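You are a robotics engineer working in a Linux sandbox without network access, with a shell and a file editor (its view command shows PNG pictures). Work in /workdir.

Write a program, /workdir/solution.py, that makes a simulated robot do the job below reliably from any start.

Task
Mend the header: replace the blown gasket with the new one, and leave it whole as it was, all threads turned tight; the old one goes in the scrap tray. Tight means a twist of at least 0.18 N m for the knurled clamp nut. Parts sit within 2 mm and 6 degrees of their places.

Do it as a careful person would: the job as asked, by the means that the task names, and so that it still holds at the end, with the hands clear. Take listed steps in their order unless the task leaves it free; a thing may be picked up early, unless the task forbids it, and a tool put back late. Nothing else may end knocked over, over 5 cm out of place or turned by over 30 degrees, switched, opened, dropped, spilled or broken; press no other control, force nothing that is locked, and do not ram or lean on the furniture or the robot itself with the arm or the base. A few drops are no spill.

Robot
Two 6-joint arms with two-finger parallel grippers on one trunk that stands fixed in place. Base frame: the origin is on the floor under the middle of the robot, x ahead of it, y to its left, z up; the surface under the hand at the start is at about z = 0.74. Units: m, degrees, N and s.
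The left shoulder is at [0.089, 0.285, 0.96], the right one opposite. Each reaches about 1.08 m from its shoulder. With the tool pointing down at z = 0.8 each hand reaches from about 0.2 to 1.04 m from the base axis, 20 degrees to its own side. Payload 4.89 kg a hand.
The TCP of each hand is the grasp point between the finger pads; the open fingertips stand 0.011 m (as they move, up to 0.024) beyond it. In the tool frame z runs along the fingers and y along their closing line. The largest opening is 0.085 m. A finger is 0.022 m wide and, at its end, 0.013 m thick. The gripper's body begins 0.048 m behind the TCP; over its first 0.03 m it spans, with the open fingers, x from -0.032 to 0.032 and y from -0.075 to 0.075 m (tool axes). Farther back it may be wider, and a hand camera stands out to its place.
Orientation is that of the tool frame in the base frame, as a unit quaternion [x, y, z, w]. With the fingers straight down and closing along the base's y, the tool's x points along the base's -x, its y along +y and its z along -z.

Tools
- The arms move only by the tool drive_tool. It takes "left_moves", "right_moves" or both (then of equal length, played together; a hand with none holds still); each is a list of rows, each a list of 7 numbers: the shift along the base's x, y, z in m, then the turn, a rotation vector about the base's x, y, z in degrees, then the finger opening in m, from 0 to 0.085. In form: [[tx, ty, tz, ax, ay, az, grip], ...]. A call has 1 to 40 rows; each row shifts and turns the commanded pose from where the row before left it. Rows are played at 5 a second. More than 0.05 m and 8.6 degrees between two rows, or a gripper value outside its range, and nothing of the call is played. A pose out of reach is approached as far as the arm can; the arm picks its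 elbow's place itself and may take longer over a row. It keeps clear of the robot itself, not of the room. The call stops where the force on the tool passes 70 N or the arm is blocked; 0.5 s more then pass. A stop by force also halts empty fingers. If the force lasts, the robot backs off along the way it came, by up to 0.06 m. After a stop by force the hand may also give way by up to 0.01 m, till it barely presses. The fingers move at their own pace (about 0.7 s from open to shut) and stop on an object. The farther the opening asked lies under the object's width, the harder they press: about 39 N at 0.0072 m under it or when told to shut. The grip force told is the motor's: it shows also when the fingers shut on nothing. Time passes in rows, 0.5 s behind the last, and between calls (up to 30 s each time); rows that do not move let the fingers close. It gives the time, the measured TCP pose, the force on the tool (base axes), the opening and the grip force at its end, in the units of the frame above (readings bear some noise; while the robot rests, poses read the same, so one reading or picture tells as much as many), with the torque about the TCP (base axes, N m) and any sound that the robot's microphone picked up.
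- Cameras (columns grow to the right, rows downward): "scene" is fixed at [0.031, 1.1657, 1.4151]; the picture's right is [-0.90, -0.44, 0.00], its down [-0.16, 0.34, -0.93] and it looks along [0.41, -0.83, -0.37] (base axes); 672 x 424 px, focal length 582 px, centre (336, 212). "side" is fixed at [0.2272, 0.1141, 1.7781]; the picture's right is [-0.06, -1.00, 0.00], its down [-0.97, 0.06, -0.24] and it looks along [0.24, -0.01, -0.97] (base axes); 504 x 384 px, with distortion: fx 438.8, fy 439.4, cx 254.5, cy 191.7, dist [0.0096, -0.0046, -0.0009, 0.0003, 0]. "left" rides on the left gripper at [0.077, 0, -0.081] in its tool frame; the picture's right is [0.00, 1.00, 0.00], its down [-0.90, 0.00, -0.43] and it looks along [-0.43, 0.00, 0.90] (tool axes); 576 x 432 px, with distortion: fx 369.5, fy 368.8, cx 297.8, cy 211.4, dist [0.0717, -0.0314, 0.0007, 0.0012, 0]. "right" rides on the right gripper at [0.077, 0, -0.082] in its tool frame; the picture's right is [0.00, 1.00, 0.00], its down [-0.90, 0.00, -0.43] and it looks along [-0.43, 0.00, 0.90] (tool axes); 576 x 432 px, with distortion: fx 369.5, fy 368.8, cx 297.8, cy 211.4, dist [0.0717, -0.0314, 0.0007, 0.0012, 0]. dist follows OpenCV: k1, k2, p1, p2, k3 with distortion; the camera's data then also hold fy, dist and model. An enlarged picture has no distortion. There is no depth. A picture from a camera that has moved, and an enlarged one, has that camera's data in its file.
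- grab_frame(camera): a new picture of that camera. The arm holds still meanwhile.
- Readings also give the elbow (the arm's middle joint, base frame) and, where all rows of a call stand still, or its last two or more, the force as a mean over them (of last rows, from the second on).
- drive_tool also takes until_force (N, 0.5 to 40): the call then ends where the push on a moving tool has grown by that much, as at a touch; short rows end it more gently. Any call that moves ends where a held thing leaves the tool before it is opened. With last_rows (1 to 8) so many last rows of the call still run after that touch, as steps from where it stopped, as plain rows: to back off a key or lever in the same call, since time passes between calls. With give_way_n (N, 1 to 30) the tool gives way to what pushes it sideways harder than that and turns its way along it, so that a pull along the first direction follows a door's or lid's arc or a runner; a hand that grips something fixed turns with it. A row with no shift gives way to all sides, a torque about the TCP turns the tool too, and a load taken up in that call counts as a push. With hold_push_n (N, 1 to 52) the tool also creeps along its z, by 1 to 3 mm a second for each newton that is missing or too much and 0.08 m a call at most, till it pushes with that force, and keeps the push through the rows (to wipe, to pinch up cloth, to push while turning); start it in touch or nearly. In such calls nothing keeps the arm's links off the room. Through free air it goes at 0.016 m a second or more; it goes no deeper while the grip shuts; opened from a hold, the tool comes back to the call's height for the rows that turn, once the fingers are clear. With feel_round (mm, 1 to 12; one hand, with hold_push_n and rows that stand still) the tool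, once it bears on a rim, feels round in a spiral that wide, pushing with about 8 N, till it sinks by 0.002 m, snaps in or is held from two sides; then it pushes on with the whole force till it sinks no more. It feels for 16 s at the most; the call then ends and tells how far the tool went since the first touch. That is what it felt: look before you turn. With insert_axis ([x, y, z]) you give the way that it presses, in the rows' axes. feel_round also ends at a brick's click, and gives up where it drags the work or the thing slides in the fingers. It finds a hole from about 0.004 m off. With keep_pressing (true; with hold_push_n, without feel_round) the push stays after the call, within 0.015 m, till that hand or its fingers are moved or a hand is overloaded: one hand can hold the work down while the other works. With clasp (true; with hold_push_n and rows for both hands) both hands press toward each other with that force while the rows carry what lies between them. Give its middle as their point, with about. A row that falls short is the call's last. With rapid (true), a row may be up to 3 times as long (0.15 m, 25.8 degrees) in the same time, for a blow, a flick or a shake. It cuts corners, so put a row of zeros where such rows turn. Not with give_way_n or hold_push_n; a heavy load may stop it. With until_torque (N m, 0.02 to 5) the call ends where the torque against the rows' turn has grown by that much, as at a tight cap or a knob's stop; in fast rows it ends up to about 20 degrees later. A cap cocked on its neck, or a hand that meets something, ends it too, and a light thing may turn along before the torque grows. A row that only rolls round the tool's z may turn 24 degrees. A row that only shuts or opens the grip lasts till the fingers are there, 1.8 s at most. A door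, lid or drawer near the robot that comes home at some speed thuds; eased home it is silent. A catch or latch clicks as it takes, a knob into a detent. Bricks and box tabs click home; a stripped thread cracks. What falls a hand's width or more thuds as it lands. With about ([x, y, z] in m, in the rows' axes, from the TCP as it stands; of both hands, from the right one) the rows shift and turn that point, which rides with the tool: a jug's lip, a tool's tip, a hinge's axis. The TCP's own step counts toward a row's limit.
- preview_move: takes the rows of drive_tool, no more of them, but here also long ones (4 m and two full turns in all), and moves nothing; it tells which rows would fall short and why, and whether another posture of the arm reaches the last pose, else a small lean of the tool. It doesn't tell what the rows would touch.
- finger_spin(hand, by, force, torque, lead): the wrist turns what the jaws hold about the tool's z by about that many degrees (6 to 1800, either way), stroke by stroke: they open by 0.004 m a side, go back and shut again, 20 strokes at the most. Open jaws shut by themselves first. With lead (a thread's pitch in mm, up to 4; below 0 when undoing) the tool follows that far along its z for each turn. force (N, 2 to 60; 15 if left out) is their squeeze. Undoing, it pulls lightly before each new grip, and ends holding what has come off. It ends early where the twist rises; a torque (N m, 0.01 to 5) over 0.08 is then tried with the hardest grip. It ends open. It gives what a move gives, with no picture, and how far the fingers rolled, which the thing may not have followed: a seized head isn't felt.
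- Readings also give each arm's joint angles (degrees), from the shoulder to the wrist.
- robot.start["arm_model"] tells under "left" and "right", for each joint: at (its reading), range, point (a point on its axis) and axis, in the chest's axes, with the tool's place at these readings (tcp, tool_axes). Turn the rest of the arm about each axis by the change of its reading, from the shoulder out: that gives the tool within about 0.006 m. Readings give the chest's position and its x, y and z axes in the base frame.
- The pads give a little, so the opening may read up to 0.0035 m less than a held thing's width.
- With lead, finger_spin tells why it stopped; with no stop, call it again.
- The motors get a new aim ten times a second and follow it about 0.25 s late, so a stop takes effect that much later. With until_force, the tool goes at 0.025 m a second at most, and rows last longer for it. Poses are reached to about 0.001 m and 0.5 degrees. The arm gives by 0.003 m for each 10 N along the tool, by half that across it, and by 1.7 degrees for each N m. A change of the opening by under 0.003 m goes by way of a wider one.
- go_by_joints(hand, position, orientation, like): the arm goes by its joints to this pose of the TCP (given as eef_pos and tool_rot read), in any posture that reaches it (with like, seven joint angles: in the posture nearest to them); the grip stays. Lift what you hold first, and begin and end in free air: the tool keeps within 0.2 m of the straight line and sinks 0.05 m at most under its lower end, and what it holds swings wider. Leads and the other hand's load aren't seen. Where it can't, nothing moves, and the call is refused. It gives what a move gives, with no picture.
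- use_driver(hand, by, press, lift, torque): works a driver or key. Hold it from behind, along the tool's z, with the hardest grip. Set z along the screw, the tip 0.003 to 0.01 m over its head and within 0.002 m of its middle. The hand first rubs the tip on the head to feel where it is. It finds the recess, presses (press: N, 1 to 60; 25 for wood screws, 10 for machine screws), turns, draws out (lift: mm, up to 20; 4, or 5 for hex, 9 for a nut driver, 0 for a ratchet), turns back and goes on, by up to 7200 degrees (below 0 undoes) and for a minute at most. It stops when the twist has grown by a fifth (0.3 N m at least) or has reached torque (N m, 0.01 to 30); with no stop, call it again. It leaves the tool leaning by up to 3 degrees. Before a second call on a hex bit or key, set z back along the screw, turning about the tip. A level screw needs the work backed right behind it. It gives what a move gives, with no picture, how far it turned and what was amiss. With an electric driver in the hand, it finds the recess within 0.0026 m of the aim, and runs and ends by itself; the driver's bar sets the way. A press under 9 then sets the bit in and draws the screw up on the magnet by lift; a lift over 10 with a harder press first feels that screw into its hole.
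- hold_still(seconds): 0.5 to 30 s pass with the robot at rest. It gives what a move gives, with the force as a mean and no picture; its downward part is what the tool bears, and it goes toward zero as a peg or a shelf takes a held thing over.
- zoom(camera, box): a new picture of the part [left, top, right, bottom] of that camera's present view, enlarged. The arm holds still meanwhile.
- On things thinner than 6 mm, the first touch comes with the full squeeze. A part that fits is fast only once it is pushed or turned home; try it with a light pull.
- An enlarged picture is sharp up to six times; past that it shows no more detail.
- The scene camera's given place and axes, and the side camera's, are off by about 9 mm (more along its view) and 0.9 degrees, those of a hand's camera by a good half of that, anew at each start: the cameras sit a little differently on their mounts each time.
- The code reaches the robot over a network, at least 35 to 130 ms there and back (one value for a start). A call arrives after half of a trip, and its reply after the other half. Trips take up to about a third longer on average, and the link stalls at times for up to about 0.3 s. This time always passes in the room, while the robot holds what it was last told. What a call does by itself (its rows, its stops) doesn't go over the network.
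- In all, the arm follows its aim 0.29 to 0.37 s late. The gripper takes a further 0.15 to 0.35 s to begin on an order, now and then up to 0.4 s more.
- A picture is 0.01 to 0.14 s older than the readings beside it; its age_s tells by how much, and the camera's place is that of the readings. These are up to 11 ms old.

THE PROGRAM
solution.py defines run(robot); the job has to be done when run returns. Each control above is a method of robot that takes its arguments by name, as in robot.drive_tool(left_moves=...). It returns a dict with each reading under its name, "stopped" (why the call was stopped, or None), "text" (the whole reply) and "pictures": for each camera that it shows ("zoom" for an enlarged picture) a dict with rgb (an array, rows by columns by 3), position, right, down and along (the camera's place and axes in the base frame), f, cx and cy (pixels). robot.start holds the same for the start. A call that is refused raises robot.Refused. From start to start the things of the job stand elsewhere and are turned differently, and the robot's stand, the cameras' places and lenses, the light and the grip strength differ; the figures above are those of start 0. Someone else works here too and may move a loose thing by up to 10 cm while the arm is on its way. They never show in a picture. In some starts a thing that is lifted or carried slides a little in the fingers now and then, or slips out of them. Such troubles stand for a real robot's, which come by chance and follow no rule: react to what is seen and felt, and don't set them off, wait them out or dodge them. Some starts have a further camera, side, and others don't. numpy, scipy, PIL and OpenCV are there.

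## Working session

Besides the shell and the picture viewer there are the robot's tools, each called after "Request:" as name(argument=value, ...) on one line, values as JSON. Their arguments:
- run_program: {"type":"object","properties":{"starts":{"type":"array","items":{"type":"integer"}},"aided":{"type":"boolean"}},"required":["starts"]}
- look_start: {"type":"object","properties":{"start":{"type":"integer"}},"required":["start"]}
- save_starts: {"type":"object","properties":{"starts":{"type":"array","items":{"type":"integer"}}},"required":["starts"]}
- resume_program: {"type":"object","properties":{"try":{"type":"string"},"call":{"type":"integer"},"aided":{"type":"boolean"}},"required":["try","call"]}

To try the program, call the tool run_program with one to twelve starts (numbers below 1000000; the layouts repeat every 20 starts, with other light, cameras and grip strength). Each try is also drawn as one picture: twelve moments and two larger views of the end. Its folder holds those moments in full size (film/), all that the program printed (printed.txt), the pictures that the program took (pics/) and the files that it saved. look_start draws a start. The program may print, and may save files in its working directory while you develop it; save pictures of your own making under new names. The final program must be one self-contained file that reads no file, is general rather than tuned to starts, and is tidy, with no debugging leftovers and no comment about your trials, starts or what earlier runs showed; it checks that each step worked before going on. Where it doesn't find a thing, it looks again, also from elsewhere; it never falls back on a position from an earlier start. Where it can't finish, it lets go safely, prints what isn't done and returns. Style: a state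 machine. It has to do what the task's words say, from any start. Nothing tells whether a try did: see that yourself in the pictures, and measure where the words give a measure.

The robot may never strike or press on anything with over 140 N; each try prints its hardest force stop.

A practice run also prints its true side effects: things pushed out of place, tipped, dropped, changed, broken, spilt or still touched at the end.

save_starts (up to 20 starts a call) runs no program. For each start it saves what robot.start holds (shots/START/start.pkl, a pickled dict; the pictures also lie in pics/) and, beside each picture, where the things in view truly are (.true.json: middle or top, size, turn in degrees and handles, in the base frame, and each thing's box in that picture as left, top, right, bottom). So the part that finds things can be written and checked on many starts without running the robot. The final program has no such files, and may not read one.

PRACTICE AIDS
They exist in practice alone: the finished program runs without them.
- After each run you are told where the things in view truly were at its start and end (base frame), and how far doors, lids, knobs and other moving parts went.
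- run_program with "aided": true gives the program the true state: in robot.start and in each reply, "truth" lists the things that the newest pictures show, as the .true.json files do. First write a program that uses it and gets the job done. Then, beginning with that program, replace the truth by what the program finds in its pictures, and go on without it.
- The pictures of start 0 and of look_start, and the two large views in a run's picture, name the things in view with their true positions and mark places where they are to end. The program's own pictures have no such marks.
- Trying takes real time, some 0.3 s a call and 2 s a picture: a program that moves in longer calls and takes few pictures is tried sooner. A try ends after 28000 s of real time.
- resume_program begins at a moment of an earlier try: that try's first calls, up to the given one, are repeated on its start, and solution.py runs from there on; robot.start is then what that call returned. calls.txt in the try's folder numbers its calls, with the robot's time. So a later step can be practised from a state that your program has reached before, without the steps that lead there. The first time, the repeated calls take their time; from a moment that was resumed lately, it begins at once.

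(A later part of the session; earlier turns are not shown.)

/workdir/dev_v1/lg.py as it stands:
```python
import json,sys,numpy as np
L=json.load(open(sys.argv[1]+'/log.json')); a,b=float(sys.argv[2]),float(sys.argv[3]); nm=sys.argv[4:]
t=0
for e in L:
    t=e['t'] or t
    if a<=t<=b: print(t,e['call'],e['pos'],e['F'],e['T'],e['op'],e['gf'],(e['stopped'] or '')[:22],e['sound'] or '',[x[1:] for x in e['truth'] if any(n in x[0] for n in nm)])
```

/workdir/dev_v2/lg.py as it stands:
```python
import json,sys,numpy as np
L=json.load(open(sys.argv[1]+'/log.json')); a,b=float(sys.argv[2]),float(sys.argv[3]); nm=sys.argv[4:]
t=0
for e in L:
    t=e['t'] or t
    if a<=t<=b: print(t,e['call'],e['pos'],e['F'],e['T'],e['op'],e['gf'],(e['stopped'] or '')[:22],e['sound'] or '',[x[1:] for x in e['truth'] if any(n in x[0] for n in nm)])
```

```bash
cd /workdir/dev; sed -n 255,470p job.py
```

```text
        return bool(best)

    # ---- choosing poses

    def aloft(self, hand):
        """This pose of the hand at a height at which it and its load clear what stands on the bench."""
        below = max(0.025, -self.part.shape.bottom(Pose(R=hand.R) * self.held) if self.held else 0)
        top = max(shape.top(pose) for shape, pose in self.standing(self.part if self.held else None))
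        return hand.raised(max(self.level + TRAVEL, top + 0.012 + below) - hand.p[2])

    def in_reach(self, hand):
        """Whether the hand can come down to this pose from above."""
        return self.arm.gets_to(self.aloft(hand), hand.p[2])

    def unseen(self, pose, hand):
        """The share of the part in this pose that other things hide from the camera."""
        return hidden(pose.apply(self.part.shape.points[::5]), (hand * self.mount).p, self.standing(self.part)).mean()

    def best_hand(self, choices, opening=None):
        """Of some poses of the hand: the cheapest that is in reach, has room round it, is upright and needs the least turn."""
        opening = self.part.kind.wide if opening is None else opening
        standing, solid, tips, body = self.standing(self.part), gripper(opening), finger_points(opening), hand_points(opening)
        in_the_way = standing if self.held or not opening else self.standing()
        corners, best = np.vstack([pose.apply(shape.points) for shape, pose in in_the_way]), None
        for cost, hand, use in sorted(choices, key=lambda grip: grip.cost):
            if best and cost >= best.cost:
                break
            q = self.arm.chain.solve(self.aloft(hand))
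            if q is None or not self.arm.reaches(hand):
                continue
            cost += 0.2 * (180 - hand.tilt) + 0.01 * abs(q[-1] - self.arm.joints[-1])
            for points, wanted, weight in ((tips, 8, 0.2), (body, 20, 0.07)):
                cost += weight * max(0, wanted - self.bench.room(hand.apply(points), standing) / MM) ** 2
            cost += CRAMPED * any(min(clearance(at.apply(tips), in_the_way).min(), clearance(corners, [(solid, at)]).min()) < 0
                                  for at in map(hand.raised, (0, 0.015, 0.03)))
            if (not best or cost < best.cost) and self.in_reach(hand):
                best = Grip(cost, hand, use)
        if not best:
            raise Trouble(f"the hand cannot reach where it must for the {self.part.name}")
        return best

    def grip_at(self, point, yaw, lean):
        """The hand's pose that has the ends of its pads at a point, or as near as the bench allows."""
        R = hand_rotation(yaw, lean)
        hand = Pose(point - R.apply([0, 0, PAD]), R)
        return hand.raised(max(0, self.level + 0.0014 - hand.apply(finger_points(self.part.kind.wide))[:, 2].min()))

    def working_grips(self, pose):
        """The grips from above by which a part that is about upright goes onto the header."""
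        kind = self.part.kind
        edgewise = not kind.handles and not self.part.on_studs(pose) and abs(pose.R.apply([0, 1, 0])[2]) > 0.14
        for lean in LEANS:
            for angle in range(0, 360, 30 if kind is NUT else 180):
                point = pose.apply(UP * (kind.hold - PAD)) + UP * 0.008 * abs(np.sin(np.radians(lean)))
                hand = self.grip_at(point, pose.yaw + angle, lean)
                yield Grip(0.3 * (180 - (hand.inv() * pose).tilt) + CRAMPED * edgewise, hand)

    def other_grips(self, pose):
        """The grips by which a fallen part can be turned up, and dearer ones that only serve to shift it."""
        for same, (point, axis), lean in product(self.part.alike(pose), self.part.kind.handles, (-25, -18, -11, 0, 15)):
            x, y, z = same.R.as_matrix()[:, axis]
            for yaw in np.degrees(np.arctan2(x, -y)) + np.array([0, 180]) if abs(z) < 0.45 else ():
                hand = self.grip_at(same.apply(np.multiply(point, MM)), yaw, lean)
                held = hand.inv() * same
                turned = Pose(R=hand_rotation(0, righting_lean(held))) * held
                if turned.tilt < 30 or righting_lean(held) - lean > TIPPING and turned.R.apply([0, 1, 0])[2] > 0.9:
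                    yield Grip(30 + 0.4 * turned.tilt, hand, "turn")
                else:
                    yield Grip(50 + 0.4 * same.tilt, hand, "shift")

    def best_grip(self):
        """The best pose of the hand for gripping the part, or else for looking at it; one that has failed before comes last."""
        part, choices = self.part, []
        if part.pose.tilt < 25 or not part.kind.handles:
            choices += self.working_grips(part.pose)
        if not part.on_studs():
            choices += self.other_grips(part.pose)
            above = part.pose.apply(part.shape.middle) + UP * 0.1
            choices += [Grip(CRAMPED, Pose(above, hand_rotation(yaw)), "look") for yaw in range(0, 360, 60)]
        if part.shape.bottom(part.pose) > self.level + 0.002:
            choices += [Grip(cost + 4, hand.raised(0.004), use) for cost, hand, use in choices]
        return self.best_hand(Grip(cost + 15 * self.unseen(part.pose, hand) + 8 * self.failures(hand), hand, use)
                              for cost, hand, use in choices)

    def failures(self, hand):
        return sum(bad.apart(hand) < 0.006 and bad.angle(hand) < 20 for bad in self.bad_grips)

    def hand_for(self, pose):
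        """The best pose of the hand that puts the held part so; turned end for end only if need be."""
        return self.best_hand(Grip(8 * (i > 0 and self.part.kind is not NUT), same * self.held.inv())
                              for i, same in enumerate(self.part.alike(pose))).hand

    def make_room(self, part, lying, hands, yaws=(0, 45, -45, 90, -90, 135, -135, 180), keep=True):
        """How to shift and turn a part and some poses of the hand, given round the header's foot, to where all have room.

        The spots kept for other parts are left free if that can be done.
        """
        things = self.standing(part if self.held else None) + [(HEADER, self.header)]
        kept = [(shape, other.spot) for other in self.parts if keep and other.spot and other is not part
                for shape in (other.shape, FINGER_ROOM)]
        whole = np.vstack([finger_points(part.kind.wide), hand_points(part.kind.wide)])
        thing, hand = lying.apply(part.shape.points[::2]), np.vstack([hand.apply(whole) for hand in hands])
        refused = []
        for spot in self.bench.spots(thing - self.header.p, hand - self.header.p, yaws, things + kept):
            shift = spot * Pose(-self.header.p)
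            if np.hypot(*spot.p[:2]) < 0.27 or any(spot.apart(other) < 0.035 and spot.angle(other) < 20 for other in refused):
                continue
            if all(self.arm.reaches(shift * hand) and self.in_reach(shift * hand) for hand in hands):
                return shift
            refused.append(spot)
        if kept:
            return self.make_room(part, lying, hands, yaws, False)
        raise Trouble(f"there is no room on the bench for the {part.name}")

    # ---- moving

    def rise(self):
        if self.arm.aim.p[2] < self.aloft(self.arm.aim).p[2] - 0.003:
            self.arm.go(self.aloft(self.arm.aim), 0.02, rest=1)

    def travel(self, hand):
        """Goes, high enough, to straight above a pose of the hand."""
        self.rise()
        self.arm.go(self.aloft(hand), 0.03, rest=2)

    def come_down(self, hand, free):
        """Comes down to a pose from above, feeling its way for the last stretch; true if it got about there."""
        if self.arm.aim.p[2] > hand.p[2] + free:
            self.arm.go(hand.raised(free), 0.02)
        self.arm.feel(hand.p[2], 6, 0.004)
        return self.arm.pose.p[2] < hand.p[2] + 0.0055

    def set_down(self, hand, floor):
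        """Lowers the held part to this pose of the hand and lets go of it; false if something holds it up over the floor."""
        self.arm.go(hand.raised(0.05), 0.02)
        if not self.arm.feel(hand.p[2] + 0.006, 5, 0.004):
            self.arm.feel(hand.p[2] - 0.005, 4, 0.0015)
        if self.arm.pose.p[2] > hand.p[2] + (3 + 0.7 * self.tries) * MM:
            if not self.see_hold() or self.part.shape.bottom(self.part.pose) > floor + 0.003:
                return False
        self.let_go()
        return True

    def slide_to(self, z):
        """Takes the held part straight up or down, easing it where it binds; true if it got there."""
        for _ in range(4):
            if not self.arm.feel(z, 12, 0.005):
                return True
            back = np.sign(self.arm.aim.p[2] - z) * 0.002
            self.arm.drive([[*way, self.arm.grip] for way in ([0, 0, back, 0, 0, 0], [0, 0, 0, 0.7, 0.7, 0],
                                                             [0, 0, 0, -1.4, -1.4, 0], [0, 0, 0, 0.7, 0.7, 0])])
        return False

    def take_hold(self, use="work"):
        if not self.arm.shut(self.part.kind.tight):
            self.arm.open(self.part.kind.wide)
            return False
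        self.arm.loaded, self.use = True, use
        held = self.arm.pose.inv() * self.part.pose
        axis = held.R.apply(UP)
        self.held = held.turned(Rot.align_vectors(axis * [1, 0, 1], axis)[0], UP * PAD)  # the pads set it square
        return True

    def let_go(self):
        """Opens the fingers and takes the hand up; one that leans far is drawn back first."""
        self.part.pose, self.held = self.arm.pose * self.held, None
        self.arm.open(self.part.kind.wide)
        if self.arm.aim.tilt < 145:
            self.arm.move(self.arm.aim * DRAWN_BACK, 0.01)
        self.draw_up()

    def draw_up(self):
        """Takes the hand up and sets it upright if it leans far."""
        self.rise()
        if self.arm.aim.tilt < 145:
            self.arm.go(upright(self.arm.aim))

    # ---- states: getting to know the bench

    def find_header(self):
        other = Arm(self.robot, "right")
        other.move(Pose([0.45, -0.5, 1.1], other.aim.R))
        self.arm.reply = other.reply
        for x, y in ((0.45, 0.1), (0.65, 0.1), (0.3, 0.1), (0.5, 0.4), (0.5, -0.15)):
            view = self.look_at(np.array([x, y, BENCH_Z]), 0.41)
            for guess in sweep(view, HEADER, Pose([x + 0.12, y, BENCH_Z]), 0.45, 3):
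                pose, support = fit([view], HEADER, guess, (10, 10, 8, 0, 0, 8), (5, 4, 3, 2, 1.5))
                if support > 0.5 and view.painted(HEADER, pose) > 0.5:
                    self.header = Pose([*pose.p[:2], BENCH_Z], pose.R)
                    return self.measure_header
        raise Trouble("the header is nowhere to be seen")

    def measure_header(self):
        """Looks at the header from all round: that tells how the camera sits, and then where the studs are."""
        self.views = list(islice(self.overviews(), 3))
        stands = ((0.17, 0, 0), (0.11, 0, -25), (0.12, 0, 18), (0.11, -60, 0), (0.1, 45, 0), (0.12, 90, -25), (0.1, 90, 0))
        close = [self.look_at(self.header.p + UP * 0.06, *stand) for stand in stands]
        self.views += close
        self.mount, agreeing = calibrate(self.views, self.mount)
        tints = close[0].tint.reshape(-1, 2)
        self.wood = np.median(tints[np.linalg.norm(tints - WOOD, axis=1) < 0.15], axis=0)
        for view in self.views:
            view.wood = self.wood
        guess = best_of(fit(close, HEADER, pose, (6, 6, 6, 0, 0, 5), (5, 4, 3))
                        for pose in sweep(close[0], HEADER, self.header, 0.04, 1) + [self.header])
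        self.header, support = fit(close, HEADER, guess.pose, (5, 5, 5, 0, 0, 5))
        if agreeing > 300 and support > 0.5:
            return self.survey_bench
        self.count_try("the header cannot be measured", 3)
        return self.find_header

    def survey_bench(self):
        """Finds the new gasket and the tray, and keeps room for the parts that come off."""
        def seated(name, kind, x=0):
            place = self.header * Pose([x * MM, 0, kind.seat])
            return Part(name, kind, place, place)
```

```bash
cd /workdir/dev; cat shapes.py hook.py tr.py lg.py t19.py mk.py; cp -r /workdir/dev /workdir/dev_v4 2>/dev/null; ls /workdir
```

```text
# ---------------------------------------------------------------- the things of the job
# Drawn in mm, with the origin in the middle of the underside and x along the line of the studs.

BENCH_Z = 0.74
STUDS = (-35, 35)
SEAT, STUD_TOP, PITCH = 30 * MM, 90 * MM, 1.25 * MM


def lozenge(middle, end):
    return [(0, 0, middle)] + [(x, 0, end) for x in STUDS]


def holes(radius, *heights, at=STUDS):
    return [ring([(x, 0, radius)], z, 1.0) for x in at for z in heights]


def gasket_shape(colour):
    sheet = Prism(lozenge(22, 13), 0, 2)
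    return Shape([sheet], [ring(sheet.circles, 2), *holes(4.4, 2), *holes(7.7, 2, at=[0])],
                 [(colour, ring(lozenge(17, 9), 2, 5))])


def loop(z, beyond=30):
    """The middle line of the casting's copper loop."""
    line = ring(rounded_box(9, 30, 9, y=42.5), z)
    return line[line[:, 1] > beyond * MM]


def casting_shape():
    flange, boss = Prism(lozenge(19.8, 10.8), 0.2, 8.7), Prism([(0, 0, 14)], 8.7, 31.7)
    tube = Prism(rounded_box(12, 33, 11, y=43), 17.5, 18.5)
    return Shape([flange, boss, tube], [flange.rims(), boss.rims(), boss.flanks(), flanks(loop(18), 3.3), *holes(4.8, 0.2, 8.7)],
                 [("copper", loop(18, 16))], 360)


def yoke_shape():
    bar = Prism(rounded_box(45.9, 12, 3), 25, 33.6)
    legs = [Prism([(x, 0, 9)], 0, 25) for x in STUDS]
    return Shape([bar, *legs], [bar.rims(), *[ring(leg.circles, 0) for leg in legs], *[leg.flanks() for leg in legs],
                                *holes(4.6, 0, 33.6)], [("blue", ring(rounded_box(43, 8, 2), 29.5, 5))])


def nut_shape():
    body, collar = Prism([(0, 0, 12.45)], 5, 16.1), Prism([(0, 0, 8)], 0, 5)
    return Shape([body, collar], [body.rims(1.5), body.flanks(), ring(collar.circles, 0, 1.5), collar.flanks(),
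                                  *holes(4.5, 0, 16, at=[0])], [("brass", ring([(0, 0, 9.5)], 11))], 1)


def tray_shape():
    rim = rounded_box(69, 49, 7)
    walls = ([Prism(rounded_box(66, 1.5, 1, y=y), 0, 21.5) for y in (-47.5, 47.5)]
             + [Prism(rounded_box(1.5, 46, 1, x=x), 0, 21.5) for x in (-67.5, 67.5)])
    return Shape([Prism(rim, 0, 3), *walls], [ring(rim, 21.5, 4)],
                 [("red", ring(rounded_box(a, a - 20, 5), 22, 12)) for a in (64, 45)])


def base_shape():
    """The fixed part of the header: plate, seat, studs and feed pipe."""
    bodies = [Prism(rounded_box(75, 42, 1), 0, 10), Prism(lozenge(20, 11), 10, 29),
              *[Prism([(x, 0, 4)], 29, 90) for x in STUDS], Prism([(-30, 29, 5), (-100, 29, 5)], 0, 26)]
    return Shape(bodies, [bodies[0].rims()])


def header_shape():
    """The header when it is whole."""
    plate, bar = Prism(rounded_box(75, 42, 1), 0, 10), Prism(rounded_box(46, 12, 3), 66, 75)
    nuts = [Prism([(x, 0, 12.4)], 75, 91) for x in STUDS]
    others = [Prism(lozenge(22, 13), 10, 41), Prism([(0, 0, 14)], 41, 66)] + [Prism([(x, 0, 9)], 41, 66) for x in STUDS]
    return Shape([plate, bar, *nuts, *others],
                 [ring(plate.circles, 10, 4), bar.rims(3), *[ring(nut.circles, 91, 1.5) for nut in nuts], *holes(4.5, 91)],
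                 [("blue", ring(rounded_box(18, 8, 2), 75)), ("copper", loop(50))], 360)


def gripper(opening):
    """The two fingers, their knuckles and the palm, in the tool's frame."""
    side, tip = opening / MM / 2, fingertip(opening) / MM
    bodies = [Prism(rounded_box(a, b, 1, y=way * (side + b + gap)), low, high) for way in (-1, 1)
              for a, b, gap, low, high in ((11, 6.5, 0, -30, tip), (19, 22, 3, -70, tip - 48))]
    bodies.append(Prism(rounded_box(32, 45, 1), -78, -48))
    return Shape(bodies, [body.rims(8) for body in bodies])


def fingertip(opening):
    """How far the fingertips stand beyond the TCP."""
    return np.interp(opening, [0.026, 0.044, 0.056, 0.085], [23.7, 22, 19.6, 11]) * MM


def block(low, high, spacing):
    """Points that fill a box; drawn in mm, given in m."""
    sides = [np.linspace(a, b, int(np.ceil((b - a) / spacing)) + 1) for a, b in zip(low, high)]
    return np.stack(np.meshgrid(*sides), -1).reshape(-1, 3) * MM


def finger_points(opening):
    side, tip = opening / MM / 2, fingertip(opening) / MM
    points = np.vstack([block((-11, side, z), (11, side + 13, z), 8) for z in (tip, tip - 15, tip - 30)])
    return np.vstack([points, points * [1, -1, 1]])


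def hand_points(opening):
    """The knuckles, the gripper's body, the camera and the wrist, in the tool's frame."""
    side = opening / MM / 2 + 33
    return np.vstack([block((-15, -side, -22), (15, side, -22), 15), block((-32, -68, -78), (32, 68, -48), 22),
                      block((55, -22, -105), (100, 22, -66), 20), block((-40, -40, -280), (40, 40, -110), 40)])


HEADER, BASE = header_shape(), base_shape()
REST = Shape([Prism(rounded_box(46, 31, 1), 0, 8), Prism(rounded_box(24, 12, 1), 8, 17)], [ring(rounded_box(45, 30, 1), 8)])
REST_TOP, TRAY_FLOOR = 18 * MM, 4 * MM
PAD = 16 * MM  # how far beyond the TCP the pads take a part

# A kind of part: its shape; how high over its underside the TCP holds it; the opening before and in the grip;
# the height of its place on the header; the ways it can lie (roll, pitch, height over the bench);
# and other places to grip it by, when it has fallen (point, and the axis along which the fingers close).
Kind = namedtuple("Kind", "shape hold wide tight seat lies handles")
FLAT = ((0, 0, 0), (0, 0, REST_TOP), (0, 0, SEAT))
NUT = Kind(nut_shape(), 28 * MM, 0.039, 0.008, 75 * MM, ((0, 0, 0), (50, 0, 0), (90, 0, 0), (180, 0, 0)),
           (((0, 0, 10.5), 0), ((0, 0, 8), 2)))
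YOKE = Kind(yoke_shape(), 47.5 * MM, 0.04, 0.001, 41 * MM, ((0, 0, 0), (84, 0, 0), (180, 0, 0)),
            (((35, 0, 5.5), 0), ((-35, 0, 5.5), 0), ((0, 0, 29), 1), ((33, 0, 29), 1), ((0, 0, 29), 2)))
CASTING = Kind(casting_shape(), 47.5 * MM, 0.042, 0.014, 32 * MM, ((0, 0, 0), (104, -14, 0), (104, 14, 0), (180, 0, 0)),
               (((0, 32, 18), 0), ((0, 0, 25), 0)))
OLD_GASKET = Kind(gasket_shape("rust"), 15 * MM, 0.056, 0.036, SEAT, FLAT, ())
NEW_GASKET = Kind(gasket_shape("green"), 16 * MM, 0.056, 0.036, SEAT, FLAT, ())
TRAY = Kind(tray_shape(), None, None, None, None, FLAT[:1], ())


# ================= development hooks (not part of the final program)
import json as _json, pickle as _pickle, traceback as _tb
_NAMES={'new gasket':'new gasket','old gasket':'blown gasket','casting':'header casting','yoke':'clamp yoke','first nut':'knurled clamp nut','second nut':'knurled clamp nut','scrap tray':'scrap tray'}
_HALF={'new gasket':(0,0,1),'old gasket':(0,0,1),'casting':(0,29,16.5),'yoke':(0,0,17),'first nut':(0,0,8),'second nut':(0,0,8),'scrap tray':(0,0,4)}
class _Proxy:
    def __init__(s,robot): s._r=robot; s.start=robot.start; s.Refused=robot.Refused; s.log=[]; s.n=0; s.t=0; s.job=None; s.truth={}; s.state=''; s.trace=open('trace.txt','w'); s.calls=0
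    def say(s,*a): print('%.0f'%s.t,'#%d'%s.calls,*a,file=s.trace,flush=True)
    def __getattr__(s,name):
        f=getattr(s._r,name)
        def g(**k):
            r=f(**k); s.t=r.get('t',s.t); j=s.job; s.calls+=1
            for nm in set(_NAMES.values()):
                c=[t for t in r.get('truth') or [] if t['name']==nm]
                if c: s.truth[nm]=c
            if name=='grab_frame':
                s.n+=1; p=dict(r['pictures'][k['camera']]); h=j.arm.pose
                p.update(tcp=h.p,quat=h.R.as_quat(),truth=r.get('truth'),opening=j.arm.read('opening'),mount=[*j.mount.p,*j.mount.R.as_quat()],wood=j.wood)
                p['rgb']=cv2.imencode('.png',p['rgb'])[1]
                tag='p%03d_%s_%s'%(s.n,s.state.replace('_',''),j.part.name.replace(' ','') if j.part else ''); _pickle.dump(p,open(tag+'.pkl','wb')); s.say('  pic',tag)
            elif name=='preview_move':
                s.prev=s.__dict__.get('prev',0)+1
                if 'short' in r['text']: s.say('    preview',r['text'][22:110])
            elif 'left_eef_pos' in r:
                s.log.append(dict(t=s.t,n=s.calls,call=name,state=s.state,pos=r['left_eef_pos'],quat=r['left_tool_rot'],F=r['left_wrist_force'],T=r['left_ft_torque'],op=r['left_opening'],gf=r['left_grasp_force'],stopped=r['stopped'],sound=r.get('sound'),truth=[(t['name'],t.get('centre') or t.get('top'),t['yaw'],t.get('tilt')) for t in r.get('truth') or [] if t['name'] in _NAMES.values()]))
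                if r['stopped']: s.say('  stop',r['left_eef_pos'],r['left_wrist_force'],r['left_ft_torque'],r['stopped'].split('): ')[-1][:60])
                if r.get('sound'): s.say('  SOUND',r['sound']); print('SOUND',s.t,r['sound'])
            return r
        return g
    def err(s,part):
        if not part or not part.pose: return ''
        out='at %s yaw %.1f tilt %.1f'%(np.round(part.pose.p*1e3,1),part.pose.yaw,part.pose.tilt)
        mid=part.pose.apply(np.array(_HALF[part.name])*MM); T=[(np.array(t.get('centre') or t['top']),t) for t in s.truth.get(_NAMES[part.name],[])]
        if T:
            c,raw=min(T,key=lambda t:np.linalg.norm(t[0]-mid)); per=part.shape.period
            out+=' err %s %.1f tilt %s'%(np.round((mid-c)*1e3,1),(part.pose.yaw-raw['yaw']+per/2)%per-per/2,raw.get('tilt'))
        return out
def run(robot):
    np.set_printoptions(suppress=True)
    R=_Proxy(robot); job=R.job=Job(R); seq=[]
    rng=np.random.default_rng(int(abs(sum(robot.start['left_eef_pos']))*1e4)+int(robot.start['pictures']['left']['rgb'].sum()%1000)); asked=[]
    A=job.arm; drive0=A.drive; plan={'at':None,'n':0}
    def arm_drop():
        nm=job.part.name; plan['at']=None
        if plan['n']<DROP.get('max',0) and list(asked).count(nm)<2 and rng.random()<DROP.get((nm,job.goal),DROP.get(nm,DROP.get('any',0))): plan['at']=rng.uniform(*DROP.get('way',(0.04,0.3)))
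    def drive(rows,**o):
        rows=np.array(rows,float)
        if A.loaded and plan['at'] is not None:
            way=np.cumsum(np.linalg.norm(rows[:,:3],axis=1)); k=np.searchsorted(way,plan['at']); plan['at']-=way[-1]
            if k<len(rows):
                k=max(0,k-2); rows=rows[:k+4].copy(); rows[k:,6]=min(0.085,A.read('opening')+0.008); A.loaded=False; plan['at']=None; plan['n']+=1; asked.append(job.part.name)
                drive0(rows,**o); drive0(A.still()*2); R.say('  DROP',job.part.name,np.round(A.pose.p,3)); seq.append('drop'); raise Slipped
        return drive0(rows,**o)
    A.drive=drive
    def wrap(name):
        f=getattr(job,name)
        def g(*a,**k):
            R.state=name; R.say(name.upper(),job.part.name if job.part else '',job.goal,R.err(job.part)); seq.append(name)
            if name=='lift': arm_drop()
            return f(*a,**k)
        setattr(job,name,g)
    for name in STATES: wrap(name)
    def note(name):
        f=getattr(job,name)
        def g(*a,**k):
            r=f(*a,**k)
            if name=='see_hold': R.say('  hold',r,np.round(job.held.p*1e3,1),R.err(job.part))
            elif name=='thread_on': R.say('  thread_on',r)
            else: R.say('  '+name,getattr(a[0] if a else None,'name',''),R.err(a[0]) if a else '')
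            seq.append(name); return r
        setattr(job,name,g)
    for name in ('see_hold','search','shed_gasket','thread_on'): note(name)
    bg=job.best_grip
    def best_grip():
        g=bg(); R.say('  grip %s cost %.0f yaw %.0f lean %.0f'%(g.use,g.cost,upright(g.hand).yaw-180,lean_of(g.hand)),np.round(g.hand.p*1e3)); return g
    job.best_grip=best_grip
    sa=job.spot_askew
    def spot_askew(v,p):
        r=sa(v,p); R.say('  askew',r and round(r.support,2)); return r
    job.spot_askew=spot_askew
    _fit=fit
    def spy(views,shape,start,freedom,*a,**k):
        r=_fit(views,shape,start,freedom,*a,**k)
        if (not a or a[0] is FINE) and r[1]>0.45 and len(views)==1: R.say('    fit %.2f paint %.2f'%(r[1],views[0].painted(shape,r[0])),np.round(r[0].p*1e3,1),'tilt %.0f'%r[0].tilt)
        return r
    globals()['fit']=spy
    try: job.run()
    except Exception: print(_tb.format_exc()[-900:])
    finally:
        _json.dump(R.log,open('log.json','w')); print('t %.0f previews %d'%(R.t,R.__dict__.get('prev',0)),{k:seq.count(k) for k in ('find','drop','recover','set_right','drag','back_off')})
STATES=('find_header','measure_header','survey_bench','find','grasp','lift','lay_down','scrap','set_right','drag','put_on','unscrew','screw_down','recover','back_off','finish')
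DROP={}
# tr.py RUN [n lines] [from time]: compact trace from the last DROP/RECOVER on
import sys,re,glob
run=sys.argv[1]; n=int(sys.argv[2]) if len(sys.argv)>2 else 20
L=[l.rstrip() for l in open(f'/workdir/runs/{run}/trace.txt')]
t0=float(sys.argv[3]) if len(sys.argv)>3 else max([float(l.split()[0]) for l in L if 'RECOVER' in l] or [0])
out=[]; pic=''
for l in L:
    if float(l.split()[0])<t0 or '  fit' in l or '  preview' in l: continue
    if '  pic' in l: pic=l.split()[-1][:4]; continue
    l=re.sub(r'\s+',' ',l); w=l.split()
    if w[2].isupper() and w[2] not in('DROP','SOUND'):
        out.append([w[0]+' '+w[2]]); continue
    l=' '.join(w[2:]).replace('the force on the tool changed by as much as was asked; the c','touch')
    l=re.sub(r'^(search) [a-z ]+? at',pic+r' \1',l); l=re.sub(r'^hold',pic+' hold',l); l=re.sub(r'(?<=\d)\.\d?(?=[ \]])','',l) if not l.startswith(('stop','DROP')) else re.sub(r'\] \[.*\]',']',l)[:90]
    (out[-1] if out else out).append(l) if out else None
print('==',run)
for o in out[:n]: print(' | '.join(o))
import json,sys
from lib import *
L=json.load(open(f'../runs/{sys.argv[1]}/log.json'))
for l in L:
    if float(sys.argv[2])<=l['t']<=float(sys.argv[3]):
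        P=Pose(l['pos'],Rot.from_quat(l['quat'])); print(l['n'],l['t'],l['state'],np.round(P.p*1e3,1),'yaw %.0f lean %.0f'%((upright(P).yaw)%360-180,lean_of(P)),l['F'],'op %.1f gf %.0f'%(l['op']*1e3,l['gf']),(l['stopped'] or '').split('): ')[-1][:40],l['sound'] or '',*[t[1:] for t in l['truth'] if len(sys.argv)>4 and sys.argv[4] in t[0]])
import json,glob,sys
from lib import *
for f in sorted(glob.glob('../runs/%s_*/log.json'%sys.argv[1])):
    L=json.load(open(f)); out=[]
    for i,l in enumerate(L):
        if l['state']=='set_right' and l['gf']<5 and L[i-1]['gf']>8 and L[i-1]['state']=='set_right':
            k=i-1
            while L[k]['pos'][2]<0.86: k-=1
            P=Pose(l['pos'],Rot.from_quat(l['quat']))
            out.append('%.0f: op %.0f lean %.0f early %.0f%s'%(l['t'],L[i-1]['op']*1e3,lean_of(P),(L[i-1]['pos'][2]-L[k+1]['pos'][2]+0.05)*1e3,'' if L[i-1]['stopped'] else ' (no touch)'))
    print(f.split('/')[2],*out,sep=' | ')
import sys,glob,pickle,cv2,numpy as np
# usage: mk.py cols scale run/tag ... ; tag may carry :l,t,r,b
def get(spec):
    spec,*box=spec.split(':'); d,tag=spec.split('/'); k=0
    if '#' in tag: tag,k=tag.split('#'); k=int(k)
    f=sorted(glob.glob(f'/workdir/runs/{d}/*_{tag}.pkl') or glob.glob(f'/workdir/runs/{d}/{tag}*.pkl'))[k]
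    im=pickle.load(open(f,'rb'))['rgb']
    if im.ndim<3: im=cv2.imdecode(im,1)
    im=np.ascontiguousarray(im[:,:,::-1])
    if box: l,t,r,b=map(int,box[0].split(',')); im=cv2.resize(im[t:b,l:r],(576,432),interpolation=cv2.INTER_CUBIC)
    return cv2.resize(im,(576,432)),d.split('_')[1]+' '+f.split('/')[-1][:-4]
cols,sc=int(sys.argv[1]),float(sys.argv[2]); ims=[]
for s in sys.argv[3:]:
    im,n=get(s); im=cv2.resize(im,None,fx=sc,fy=sc,interpolation=cv2.INTER_AREA); cv2.putText(im,n,(4,14),0,0.5,(0,255,255),1); ims.append(im)
while len(ims)%cols: ims.append(ims[0]*0)
cv2.imwrite('/workdir/pics/m.png',np.vstack([np.hstack(ims[j:j+cols]) for j in range(0,len(ims),cols)]))
__pycache__
dev
dev_v1
dev_v2
dev_v3
dev_v4
pics
runs
shots
solution.py
start0
```

```bash
cd /workdir/dev; for s in 53 55; do python3 tr.py 029_start$s 26 $(grep -m1 DROP ../runs/029_start$s/trace.txt | cut -d' ' -f1) | cut -c1-260; done; python3 t19.py 029
```

```text
== 029_start53
311 RECOVER | p023 search [496 1 773] yaw -141 tilt 179 err [-0 -0 -0] -0 tilt 180 | p026 search [326 4 739] yaw -104 tilt 0 err [ 0 0 -0] 0 tilt 0 | p026 search [287 144 738] yaw -105 tilt 0 err [-0 -0 -1] 0 tilt 0 | p026 search [465 -79 758] yaw -76 tilt 0 e
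329 FIND | grip turn cost 109 yaw -51 lean -11 [468 -18 783] | p027 search [496 1 773] yaw -140 tilt 179 err [-0 -0 -0] 0 tilt 180
362 GRASP | grip turn cost 106 yaw -51 lean -11 [467 -18 783]
371 LIFT | DROP yoke [ 0.468 -0.019 0.87 ]
377 RECOVER | p029 search [458 15 748] yaw -139 tilt 83 err [-0 -0 -0] 0 tilt 83 | p032 search [326 3 738] yaw -104 tilt 0 err [ 0 0 -1] 0 tilt 0 | p032 search [287 144 739] yaw -105 tilt 0 err [-0 -0 -0] 0 tilt 0 | p032 search [507 -75 739] yaw -57 tilt 0 err
394 FIND | grip look cost 1000 yaw 0 lean 0 [472 0 851] | p033 search [458 15 748] yaw -139 tilt 83 err [-0 -0 -0] -0 tilt 83
410 GRASP | grip look cost 1000 yaw 0 lean 0 [472 0 851]
410 DRAG | stop [0.4729, -0.0001, 0.7885] touch
430 FIND | grip look cost 1002 yaw -60 lean 0 [502 52 851] | p034 search [478 22 748] yaw -120 tilt 83 err [ 0 -0 -0] 0 tilt 83
434 FIND | grip shift cost 102 yaw -301 lean -25 [500 2 766] | p035 search [478 22 749] yaw -120 tilt 84 err [ 0 -0 -0] 0 tilt 83
446 GRASP | grip shift cost 101 yaw -301 lean -25 [500 2 766]
459 LIFT | p037 hold False [11 -0 43] at [506 8 844] yaw -122 tilt 1 err [ 11 -6 -12] -1 tilt 90
466 SET_RIGHT
509 FIND | grip work cost 1 yaw -1 lean 0 [318 74 784] | askew 0.73 | p039 search [316 105 748] yaw -179 tilt 82 err [-0 -0 -0] -0 tilt 83
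524 FIND | grip turn cost 38 yaw -269 lean -18 [282 95 765] | p040 search [316 105 748] yaw -179 tilt 83 err [-0 -0 -0] -0 tilt 83
536 GRASP | grip turn cost 35 yaw -269 lean -25 [282 93 766]
546 LIFT | p042 hold True [ -4 -35 21] at [318 105 869] yaw -180 tilt 86 err [ 0 0 -1 ] 0 tilt 86
553 SET_RIGHT | stop [0.2944, 0.0787, 0.7617] touch
594 FIND | grip work cost 1 yaw -45 lean 0 [282 115 794] | p043 search [310 152 773] yaw -36 tilt 179 err [-0 0 -0] 0 tilt 180
599 FIND | grip turn cost 76 yaw -307 lean -25 [334 126 782] | p044 search [311 152 773] yaw -36 tilt 179 err [ 0 0 -0] 0 tilt 180
609 GRASP | grip turn cost 75 yaw -307 lean -25 [335 126 782]
617 LIFT | p046 hold True [-2 34 11] at [311 152 881] yaw -35 tilt 179 err [ 0 0 -1] 1 tilt 180
624 SET_RIGHT | stop [0.2893, 0.077, 0.7618] touch
663 FIND | grip turn cost 40 yaw -75 lean -25 [284 98 768] | p047 search [321 90 748] yaw -165 tilt 84 err [-0 -0 -0] -0 tilt 83
666 GRASP | grip turn cost 35 yaw -75 lean -25 [285 93 766]
683 LIFT | p049 hold True [-5 35 20] at [321 89 870] yaw -164 tilt 88 err [ 0 -0 -1 ] 0 tilt 87
== 029_start55
293 RECOVER | askew 0.54 | p024 search [416 15 786] yaw -156 tilt 69 err [-2 -0 4] -4 tilt 80 | p027 search [287 152 741] yaw -106 tilt 0 err [-0 -1 1] -0 tilt 0 | p027 search [ 447 -214 740] yaw -135 tilt 0 err [-0 0 0] -0 tilt 0 | p027 search [ 431 -130 758]
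321 FIND | grip shift cost 84 yaw -323 lean -18 [397 34 812] | askew 0.78 | p029 search [419 14 784] yaw -151 tilt 81 err [ 0 0 -0] 0 tilt 80
368 GRASP | grip turn cost 56 yaw -62 lean 0 [445 35 819]
387 LIFT | stop [0.4451, 0.0328, 0.8197] touch | stop [0.4451, 0.0327, 0.8272] touch | DROP yoke [0.442 0.032 0.844]
395 RECOVER | askew 0.83 | p032 search [421 15 785 ] yaw -151 tilt 81 err [ 0 -0 -0] -0 tilt 81 | p035 search [287 152 740] yaw -106 tilt 0 err [-0 -0 0] -0 tilt 0 | p035 search [ 447 -214 739] yaw -135 tilt 0 err [-0 0 -0] -0 tilt 0 | p035 search [ 431 -130 7
421 FIND | grip shift cost 93 yaw -327 lean -25 [400 36 804] | p036 search [421 16 785] yaw -151 tilt 81 err [-0 0 0] -0 tilt 81
454 GRASP | grip shift cost 91 yaw -326 lean -25 [400 36 805]
464 LIFT | p038 hold False [10 0 42] at [405 41 846] yaw -171 tilt 3 err [ -7 11 -10] -24 tilt 90
469 SET_RIGHT | stop [0.3125, 0.0746, 0.7865] touch
508 FIND | grip work cost 1 yaw -25 lean 0 [319 75 791] | p039 search [329 43 749] yaw -172 tilt 84 err [-0 0 0] 0 tilt 83
511 FIND | grip turn cost 48 yaw -83 lean -25 [293 51 767] | p040 search [329 43 749] yaw -172 tilt 84 err [-0 0 0] 0 tilt 83
520 GRASP | grip turn cost 47 yaw -83 lean -25 [293 51 767] | stop [0.2935, 0.051, 0.7767] touch
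526 FIND | grip turn cost 47 yaw -83 lean 0 [294 44 767] | p041 search [329 43 749] yaw -172 tilt 84 err [-0 0 0] 0 tilt 83
531 GRASP | grip turn cost 47 yaw -83 lean 0 [294 45 767]
538 LIFT | p043 hold True [-6 35 17] at [330 42 873] yaw -172 tilt 84 err [ 0 -0 -0] 0 tilt 83
544 SET_RIGHT | stop [0.2898, 0.1061, 0.765] touch
578 FIND | grip work cost 8 yaw -15 lean 0 [330 121 795] | askew 0.78 | p045 search [331 109 756] yaw 173 tilt 79 err [0 0 1] -0 tilt 80
596 GRASP | grip turn cost 37 yaw -97 lean -18 [299 124 779]
616 LIFT | p047 hold True [-2 34 25 ] at [332 110 868] yaw 175 tilt 80 err [-0 -0 0] 0 tilt 80
622 SET_RIGHT | stop [0.2924, 0.1077, 0.7618] touch
656 FIND | grip work cost 2 yaw -169 lean 0 [327 129 795] | askew 0.8 | p049 search [332 128 756] yaw -159 tilt 79 err [-0 0 -0] 0 tilt 79
674 GRASP | grip turn cost 35 yaw -69 lean -18 [297 126 781]
688 LIFT | p051 hold True [-2 34 25] at [331 128 866] yaw -156 tilt 79 err [ 0 -1 -0 ] 0 tilt 79
694 SET_RIGHT | stop [0.2936, 0.1081, 0.7618] touch
729 FIND | grip work cost 1 yaw -166 lean 0 [327 129 794] | askew 0.85 | p053 search [336 127 756] yaw -152 tilt 80 err [-0 0 0] 0 tilt 80
746 GRASP | grip turn cost 35 yaw -63 lean -18 [301 121 779]
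029_start50
029_start51 | 332: op 26 lean 60 early -0 | 394: op 26 lean 60 early 3 | 995: op 20 lean 0 early 50
029_start52
029_start53 | 507: op 9 lean -25 early -4 (no touch) | 587: op 18 lean 60 early 1 | 656: op 18 lean 60 early -1 | 720: op 18 lean 60 early 2 | 787: op 18 lean 60 early -0 | 852: op 18 lean 60 early 2 | 919: op 18 lean 60 early -1 (no touch)
029_start54
029_start55 | 506: op 9 lean -25 early 1 | 572: op 18 lean 60 early 4 | 650: op 18 lean 60 early 1 | 723: op 17 lean 60 early 0 | 794: op 18 lean 60 early 0 | 859: op 18 lean 58 early 1 | 936: op 18 lean 60 early -1 | 998: op 18 lean 60 early 4 | 1058: op 18 lean 60 early 4
029_start56 | 403: op 18 lean -0 early 1 | 463: op 18 lean 60 early 1 | 515: op 18 lean 59 early 0 | 574: op 18 lean 59 early -1 | 656: op 18 lean 60 early -1 | 713: op 18 lean 59 early 0 | 780: op 18 lean 60 early 1 | 830: op 18 lean 59 early 128 (no touch) | 937: op 18 lean 60 early 0 | 973: op 18 lean -25 early 50
029_start57 | 1033: op 26 lean 61 early 0 | 1100: op 25 lean 61 early 1 | 1334: op 25 lean 60 early -1 | 1395: op 25 lean 60 early 1
029_start58 | 502: op 18 lean 60 early -0 | 576: op 17 lean 60 early -1 | 641: op 18 lean 60 early 1 | 721: op 18 lean 60 early 0 | 783: op 18 lean 58 early 2 | 868: op 18 lean 60 early -1 | 921: op 18 lean 60 early 0 | 964: op 18 lean -18 early 50
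029_start59 | 542: op 18 lean 58 early 0 | 610: op 18 lean 60 early 0 | 667: op 18 lean 60 early -1 | 737: op 18 lean 60 early -1 | 797: op 18 lean 60 early 0 | 859: op 18 lean 61 early 1 | 926: op 18 lean 60 early -1 | 994: op 18 lean 61 early 0 | 1041: op 18 lean -25 early 50
029_start60 | 622: op 24 lean -8 early 50 (no touch)
029_start61
```

```bash
cd /workdir/dev; python3 lg.py 029_start53 545 600 yoke | cut -c1-200; python3 lg.py 029_start55 615 660 yoke | cut -c1-200; sed -n 470,490p job.py
```

```text
257 546.4 grasp [282.2  91.9 766.6] yaw 91 lean -25 [-0.2, 0.2, 6.0] op 18.1 gf 40   [[0.318, 0.088, 0.751], -180.0, 86]
258 552.2 lift [282.8  91.8 887. ] yaw 91 lean -25 [-0.6, -0.2, -1.3] op 18.1 gf 40   [[0.318, 0.088, 0.872], -180.0, 86]
259 553.2 lift [282.8  91.9 887.3] yaw 91 lean -25 [-0.7, 0.4, -2.1] op 18.1 gf 40   [[0.318, 0.088, 0.872], -180.0, 86]
265 576.2 set_right [296.1  78.8 889.7] yaw -135 lean 0 [-1.0, -0.2, -2.2] op 18.1 gf 39   [[0.279, 0.111, 0.877], -45.0, 61]
266 579.4 set_right [293.4  78.3 890.3] yaw -135 lean 60 [-0.2, 0.4, -1.9] op 18.1 gf 39   [[0.28, 0.114, 0.893], -45.0, 1]
267 581.0 set_right [293.3  79.2 811. ] yaw -135 lean 60 [-0.7, 0.2, -0.8] op 18.1 gf 40   [[0.28, 0.115, 0.814], -45.0, 1]
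268 584.2 set_right [294.3  78.8 766.1] yaw -135 lean 60 [0.4, -0.2, -2.4] op 18.1 gf 40   [[0.281, 0.115, 0.769], -45.0, 1]
269 585.9 set_right [294.4  78.7 761.7] yaw -135 lean 60 [0.4, -0.4, 0.7] op 18.1 gf 40 the force on the tool changed by as much  [[0.281, 0.115, 0.764], -45.0, 1]
270 587.3 set_right [294.4  78.6 761.8] yaw -135 lean 60 [0.0, 0.2, 0.6] op 39.9 gf 0   [[0.311, 0.152, 0.757], -37.0, 180]
271 589.1 set_right [270.   53.6 782.7] yaw -135 lean 60 [0.3, -0.2, 0.8] op 39.9 gf 0   [[0.311, 0.152, 0.757], -37.0, 180]
272 591.3 set_right [270.7  53.5 890.9] yaw -135 lean 60 [0.4, -1.0, 0.1] op 39.9 gf 0   [[0.311, 0.152, 0.757], -37.0, 180]
273 594.1 set_right [270.4  53.7 889.9] yaw -135 lean 0 [-0.4, -0.2, 0.1] op 39.9 gf 0   [[0.311, 0.152, 0.757], -37.0, 180]
275 598.7 find [281.6 115.2 888.5] yaw -45 lean 0 [0.2, 0.8, -1.3] op 39.9 gf 0   [[0.311, 0.152, 0.757], -37.0, 180]
285 616.3 grasp [299.3 123.8 778.7] yaw -97 lean -18 [1.6, -0.7, 0.1] op 17.6 gf 37   [[0.334, 0.127, 0.758], 175.0, 80]
286 621.6 lift [299.2 124.  892.1] yaw -97 lean -18 [0.0, -0.6, -2.2] op 17.6 gf 37   [[0.334, 0.127, 0.871], 175.0, 80]
287 622.5 lift [299.2 124.  892. ] yaw -97 lean -19 [-0.5, -0.7, -1.3] op 17.6 gf 37   [[0.334, 0.127, 0.871], 175.0, 80]
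293 639.0 set_right [293.7 108.8 891.1] yaw -90 lean -0 [0.8, 0.0, -1.7] op 17.6 gf 37   [[0.328, 0.122, 0.872], -175.0, 64]
294 642.0 set_right [294.3 108.1 890.3] yaw -90 lean 60 [0.1, -0.8, -1.9] op 17.6 gf 37   [[0.328, 0.131, 0.893], -167.0, 4]
295 643.5 set_right [292.5 108.8 810.9] yaw -90 lean 60 [0.6, 0.5, -2.3] op 17.6 gf 37   [[0.326, 0.132, 0.813], -167.0, 4]
296 646.4 set_right [293.1 109.3 768.5] yaw -90 lean 60 [0.2, -0.1, -1.9] op 17.6 gf 37   [[0.327, 0.132, 0.771], -167.0, 4]
297 648.3 set_right [292.4 107.7 761.8] yaw -90 lean 60 [-0.8, -0.2, 0.0] op 17.6 gf 37 the force on the tool changed by as much  [[0.327, 0.131, 0.764], -167.0, 4]
298 649.6 set_right [292.1 107.8 761.9] yaw -90 lean 60 [-0.2, 0.1, -0.1] op 39.9 gf 0   [[0.327, 0.144, 0.76], -160.0, 79]
299 651.3 set_right [292.3  72.2 782.7] yaw -90 lean 60 [-0.1, -0.4, 0.3] op 39.9 gf 0   [[0.327, 0.144, 0.76], -160.0, 79]
300 653.4 set_right [293.   73.  890.8] yaw -90 lean 60 [-0.3, -0.7, 0.1] op 39.9 gf 0   [[0.327, 0.144, 0.76], -160.0, 79]
301 656.1 set_right [292.9  73.6 890.5] yaw -90 lean -0 [0.4, 0.1, -0.7] op 39.9 gf 0   [[0.327, 0.144, 0.76], -160.0, 79]
            return Part(name, kind, place, place)

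        nuts = [seated(name, NUT, x) for name, x in zip(("first nut", "second nut"), STUDS[::-1])]
        yoke, casting, self.old = seated("yoke", YOKE), seated("casting", CASTING), seated("old gasket", OLD_GASKET)
        new, self.tray = Part("new gasket", NEW_GASKET, self.old.place), Part("scrap tray", TRAY)
        self.parts = [*nuts, yoke, casting, self.old, new, self.tray]
        self.steps = ([(part, "the bench") for part in (*nuts, yoke, casting)] + [(self.old, "the tray")]
                      + [(part, "the header") for part in (new, casting, yoke, *nuts, nuts[0])])
        for part in (new, self.tray):
            self.search(part, *self.views[:3])
        self.bench = Bench(self.header.p, self.views, self.standing())
        for part in (casting, yoke, *nuts):
            part.spot = self.make_room(part, self.header, [self.header * Pose(UP * part.kind.hold, DOWN)]) * self.header
        return self.begin_step

    # ---- states: taking one part to its goal

    def begin_step(self):
        if not self.steps:
            return self.finish
        (self.part, self.goal), self.tries, self.bad_grips = self.steps[0], 0, []
```

```bash
cd /workdir/dev; python3 mk.py 3 0.8 029_start53/p040 029_start53/p041 029_start53/p042 029_start53/p043 029_start55/p047 029_start55/p049
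```

```text
(no output)
```

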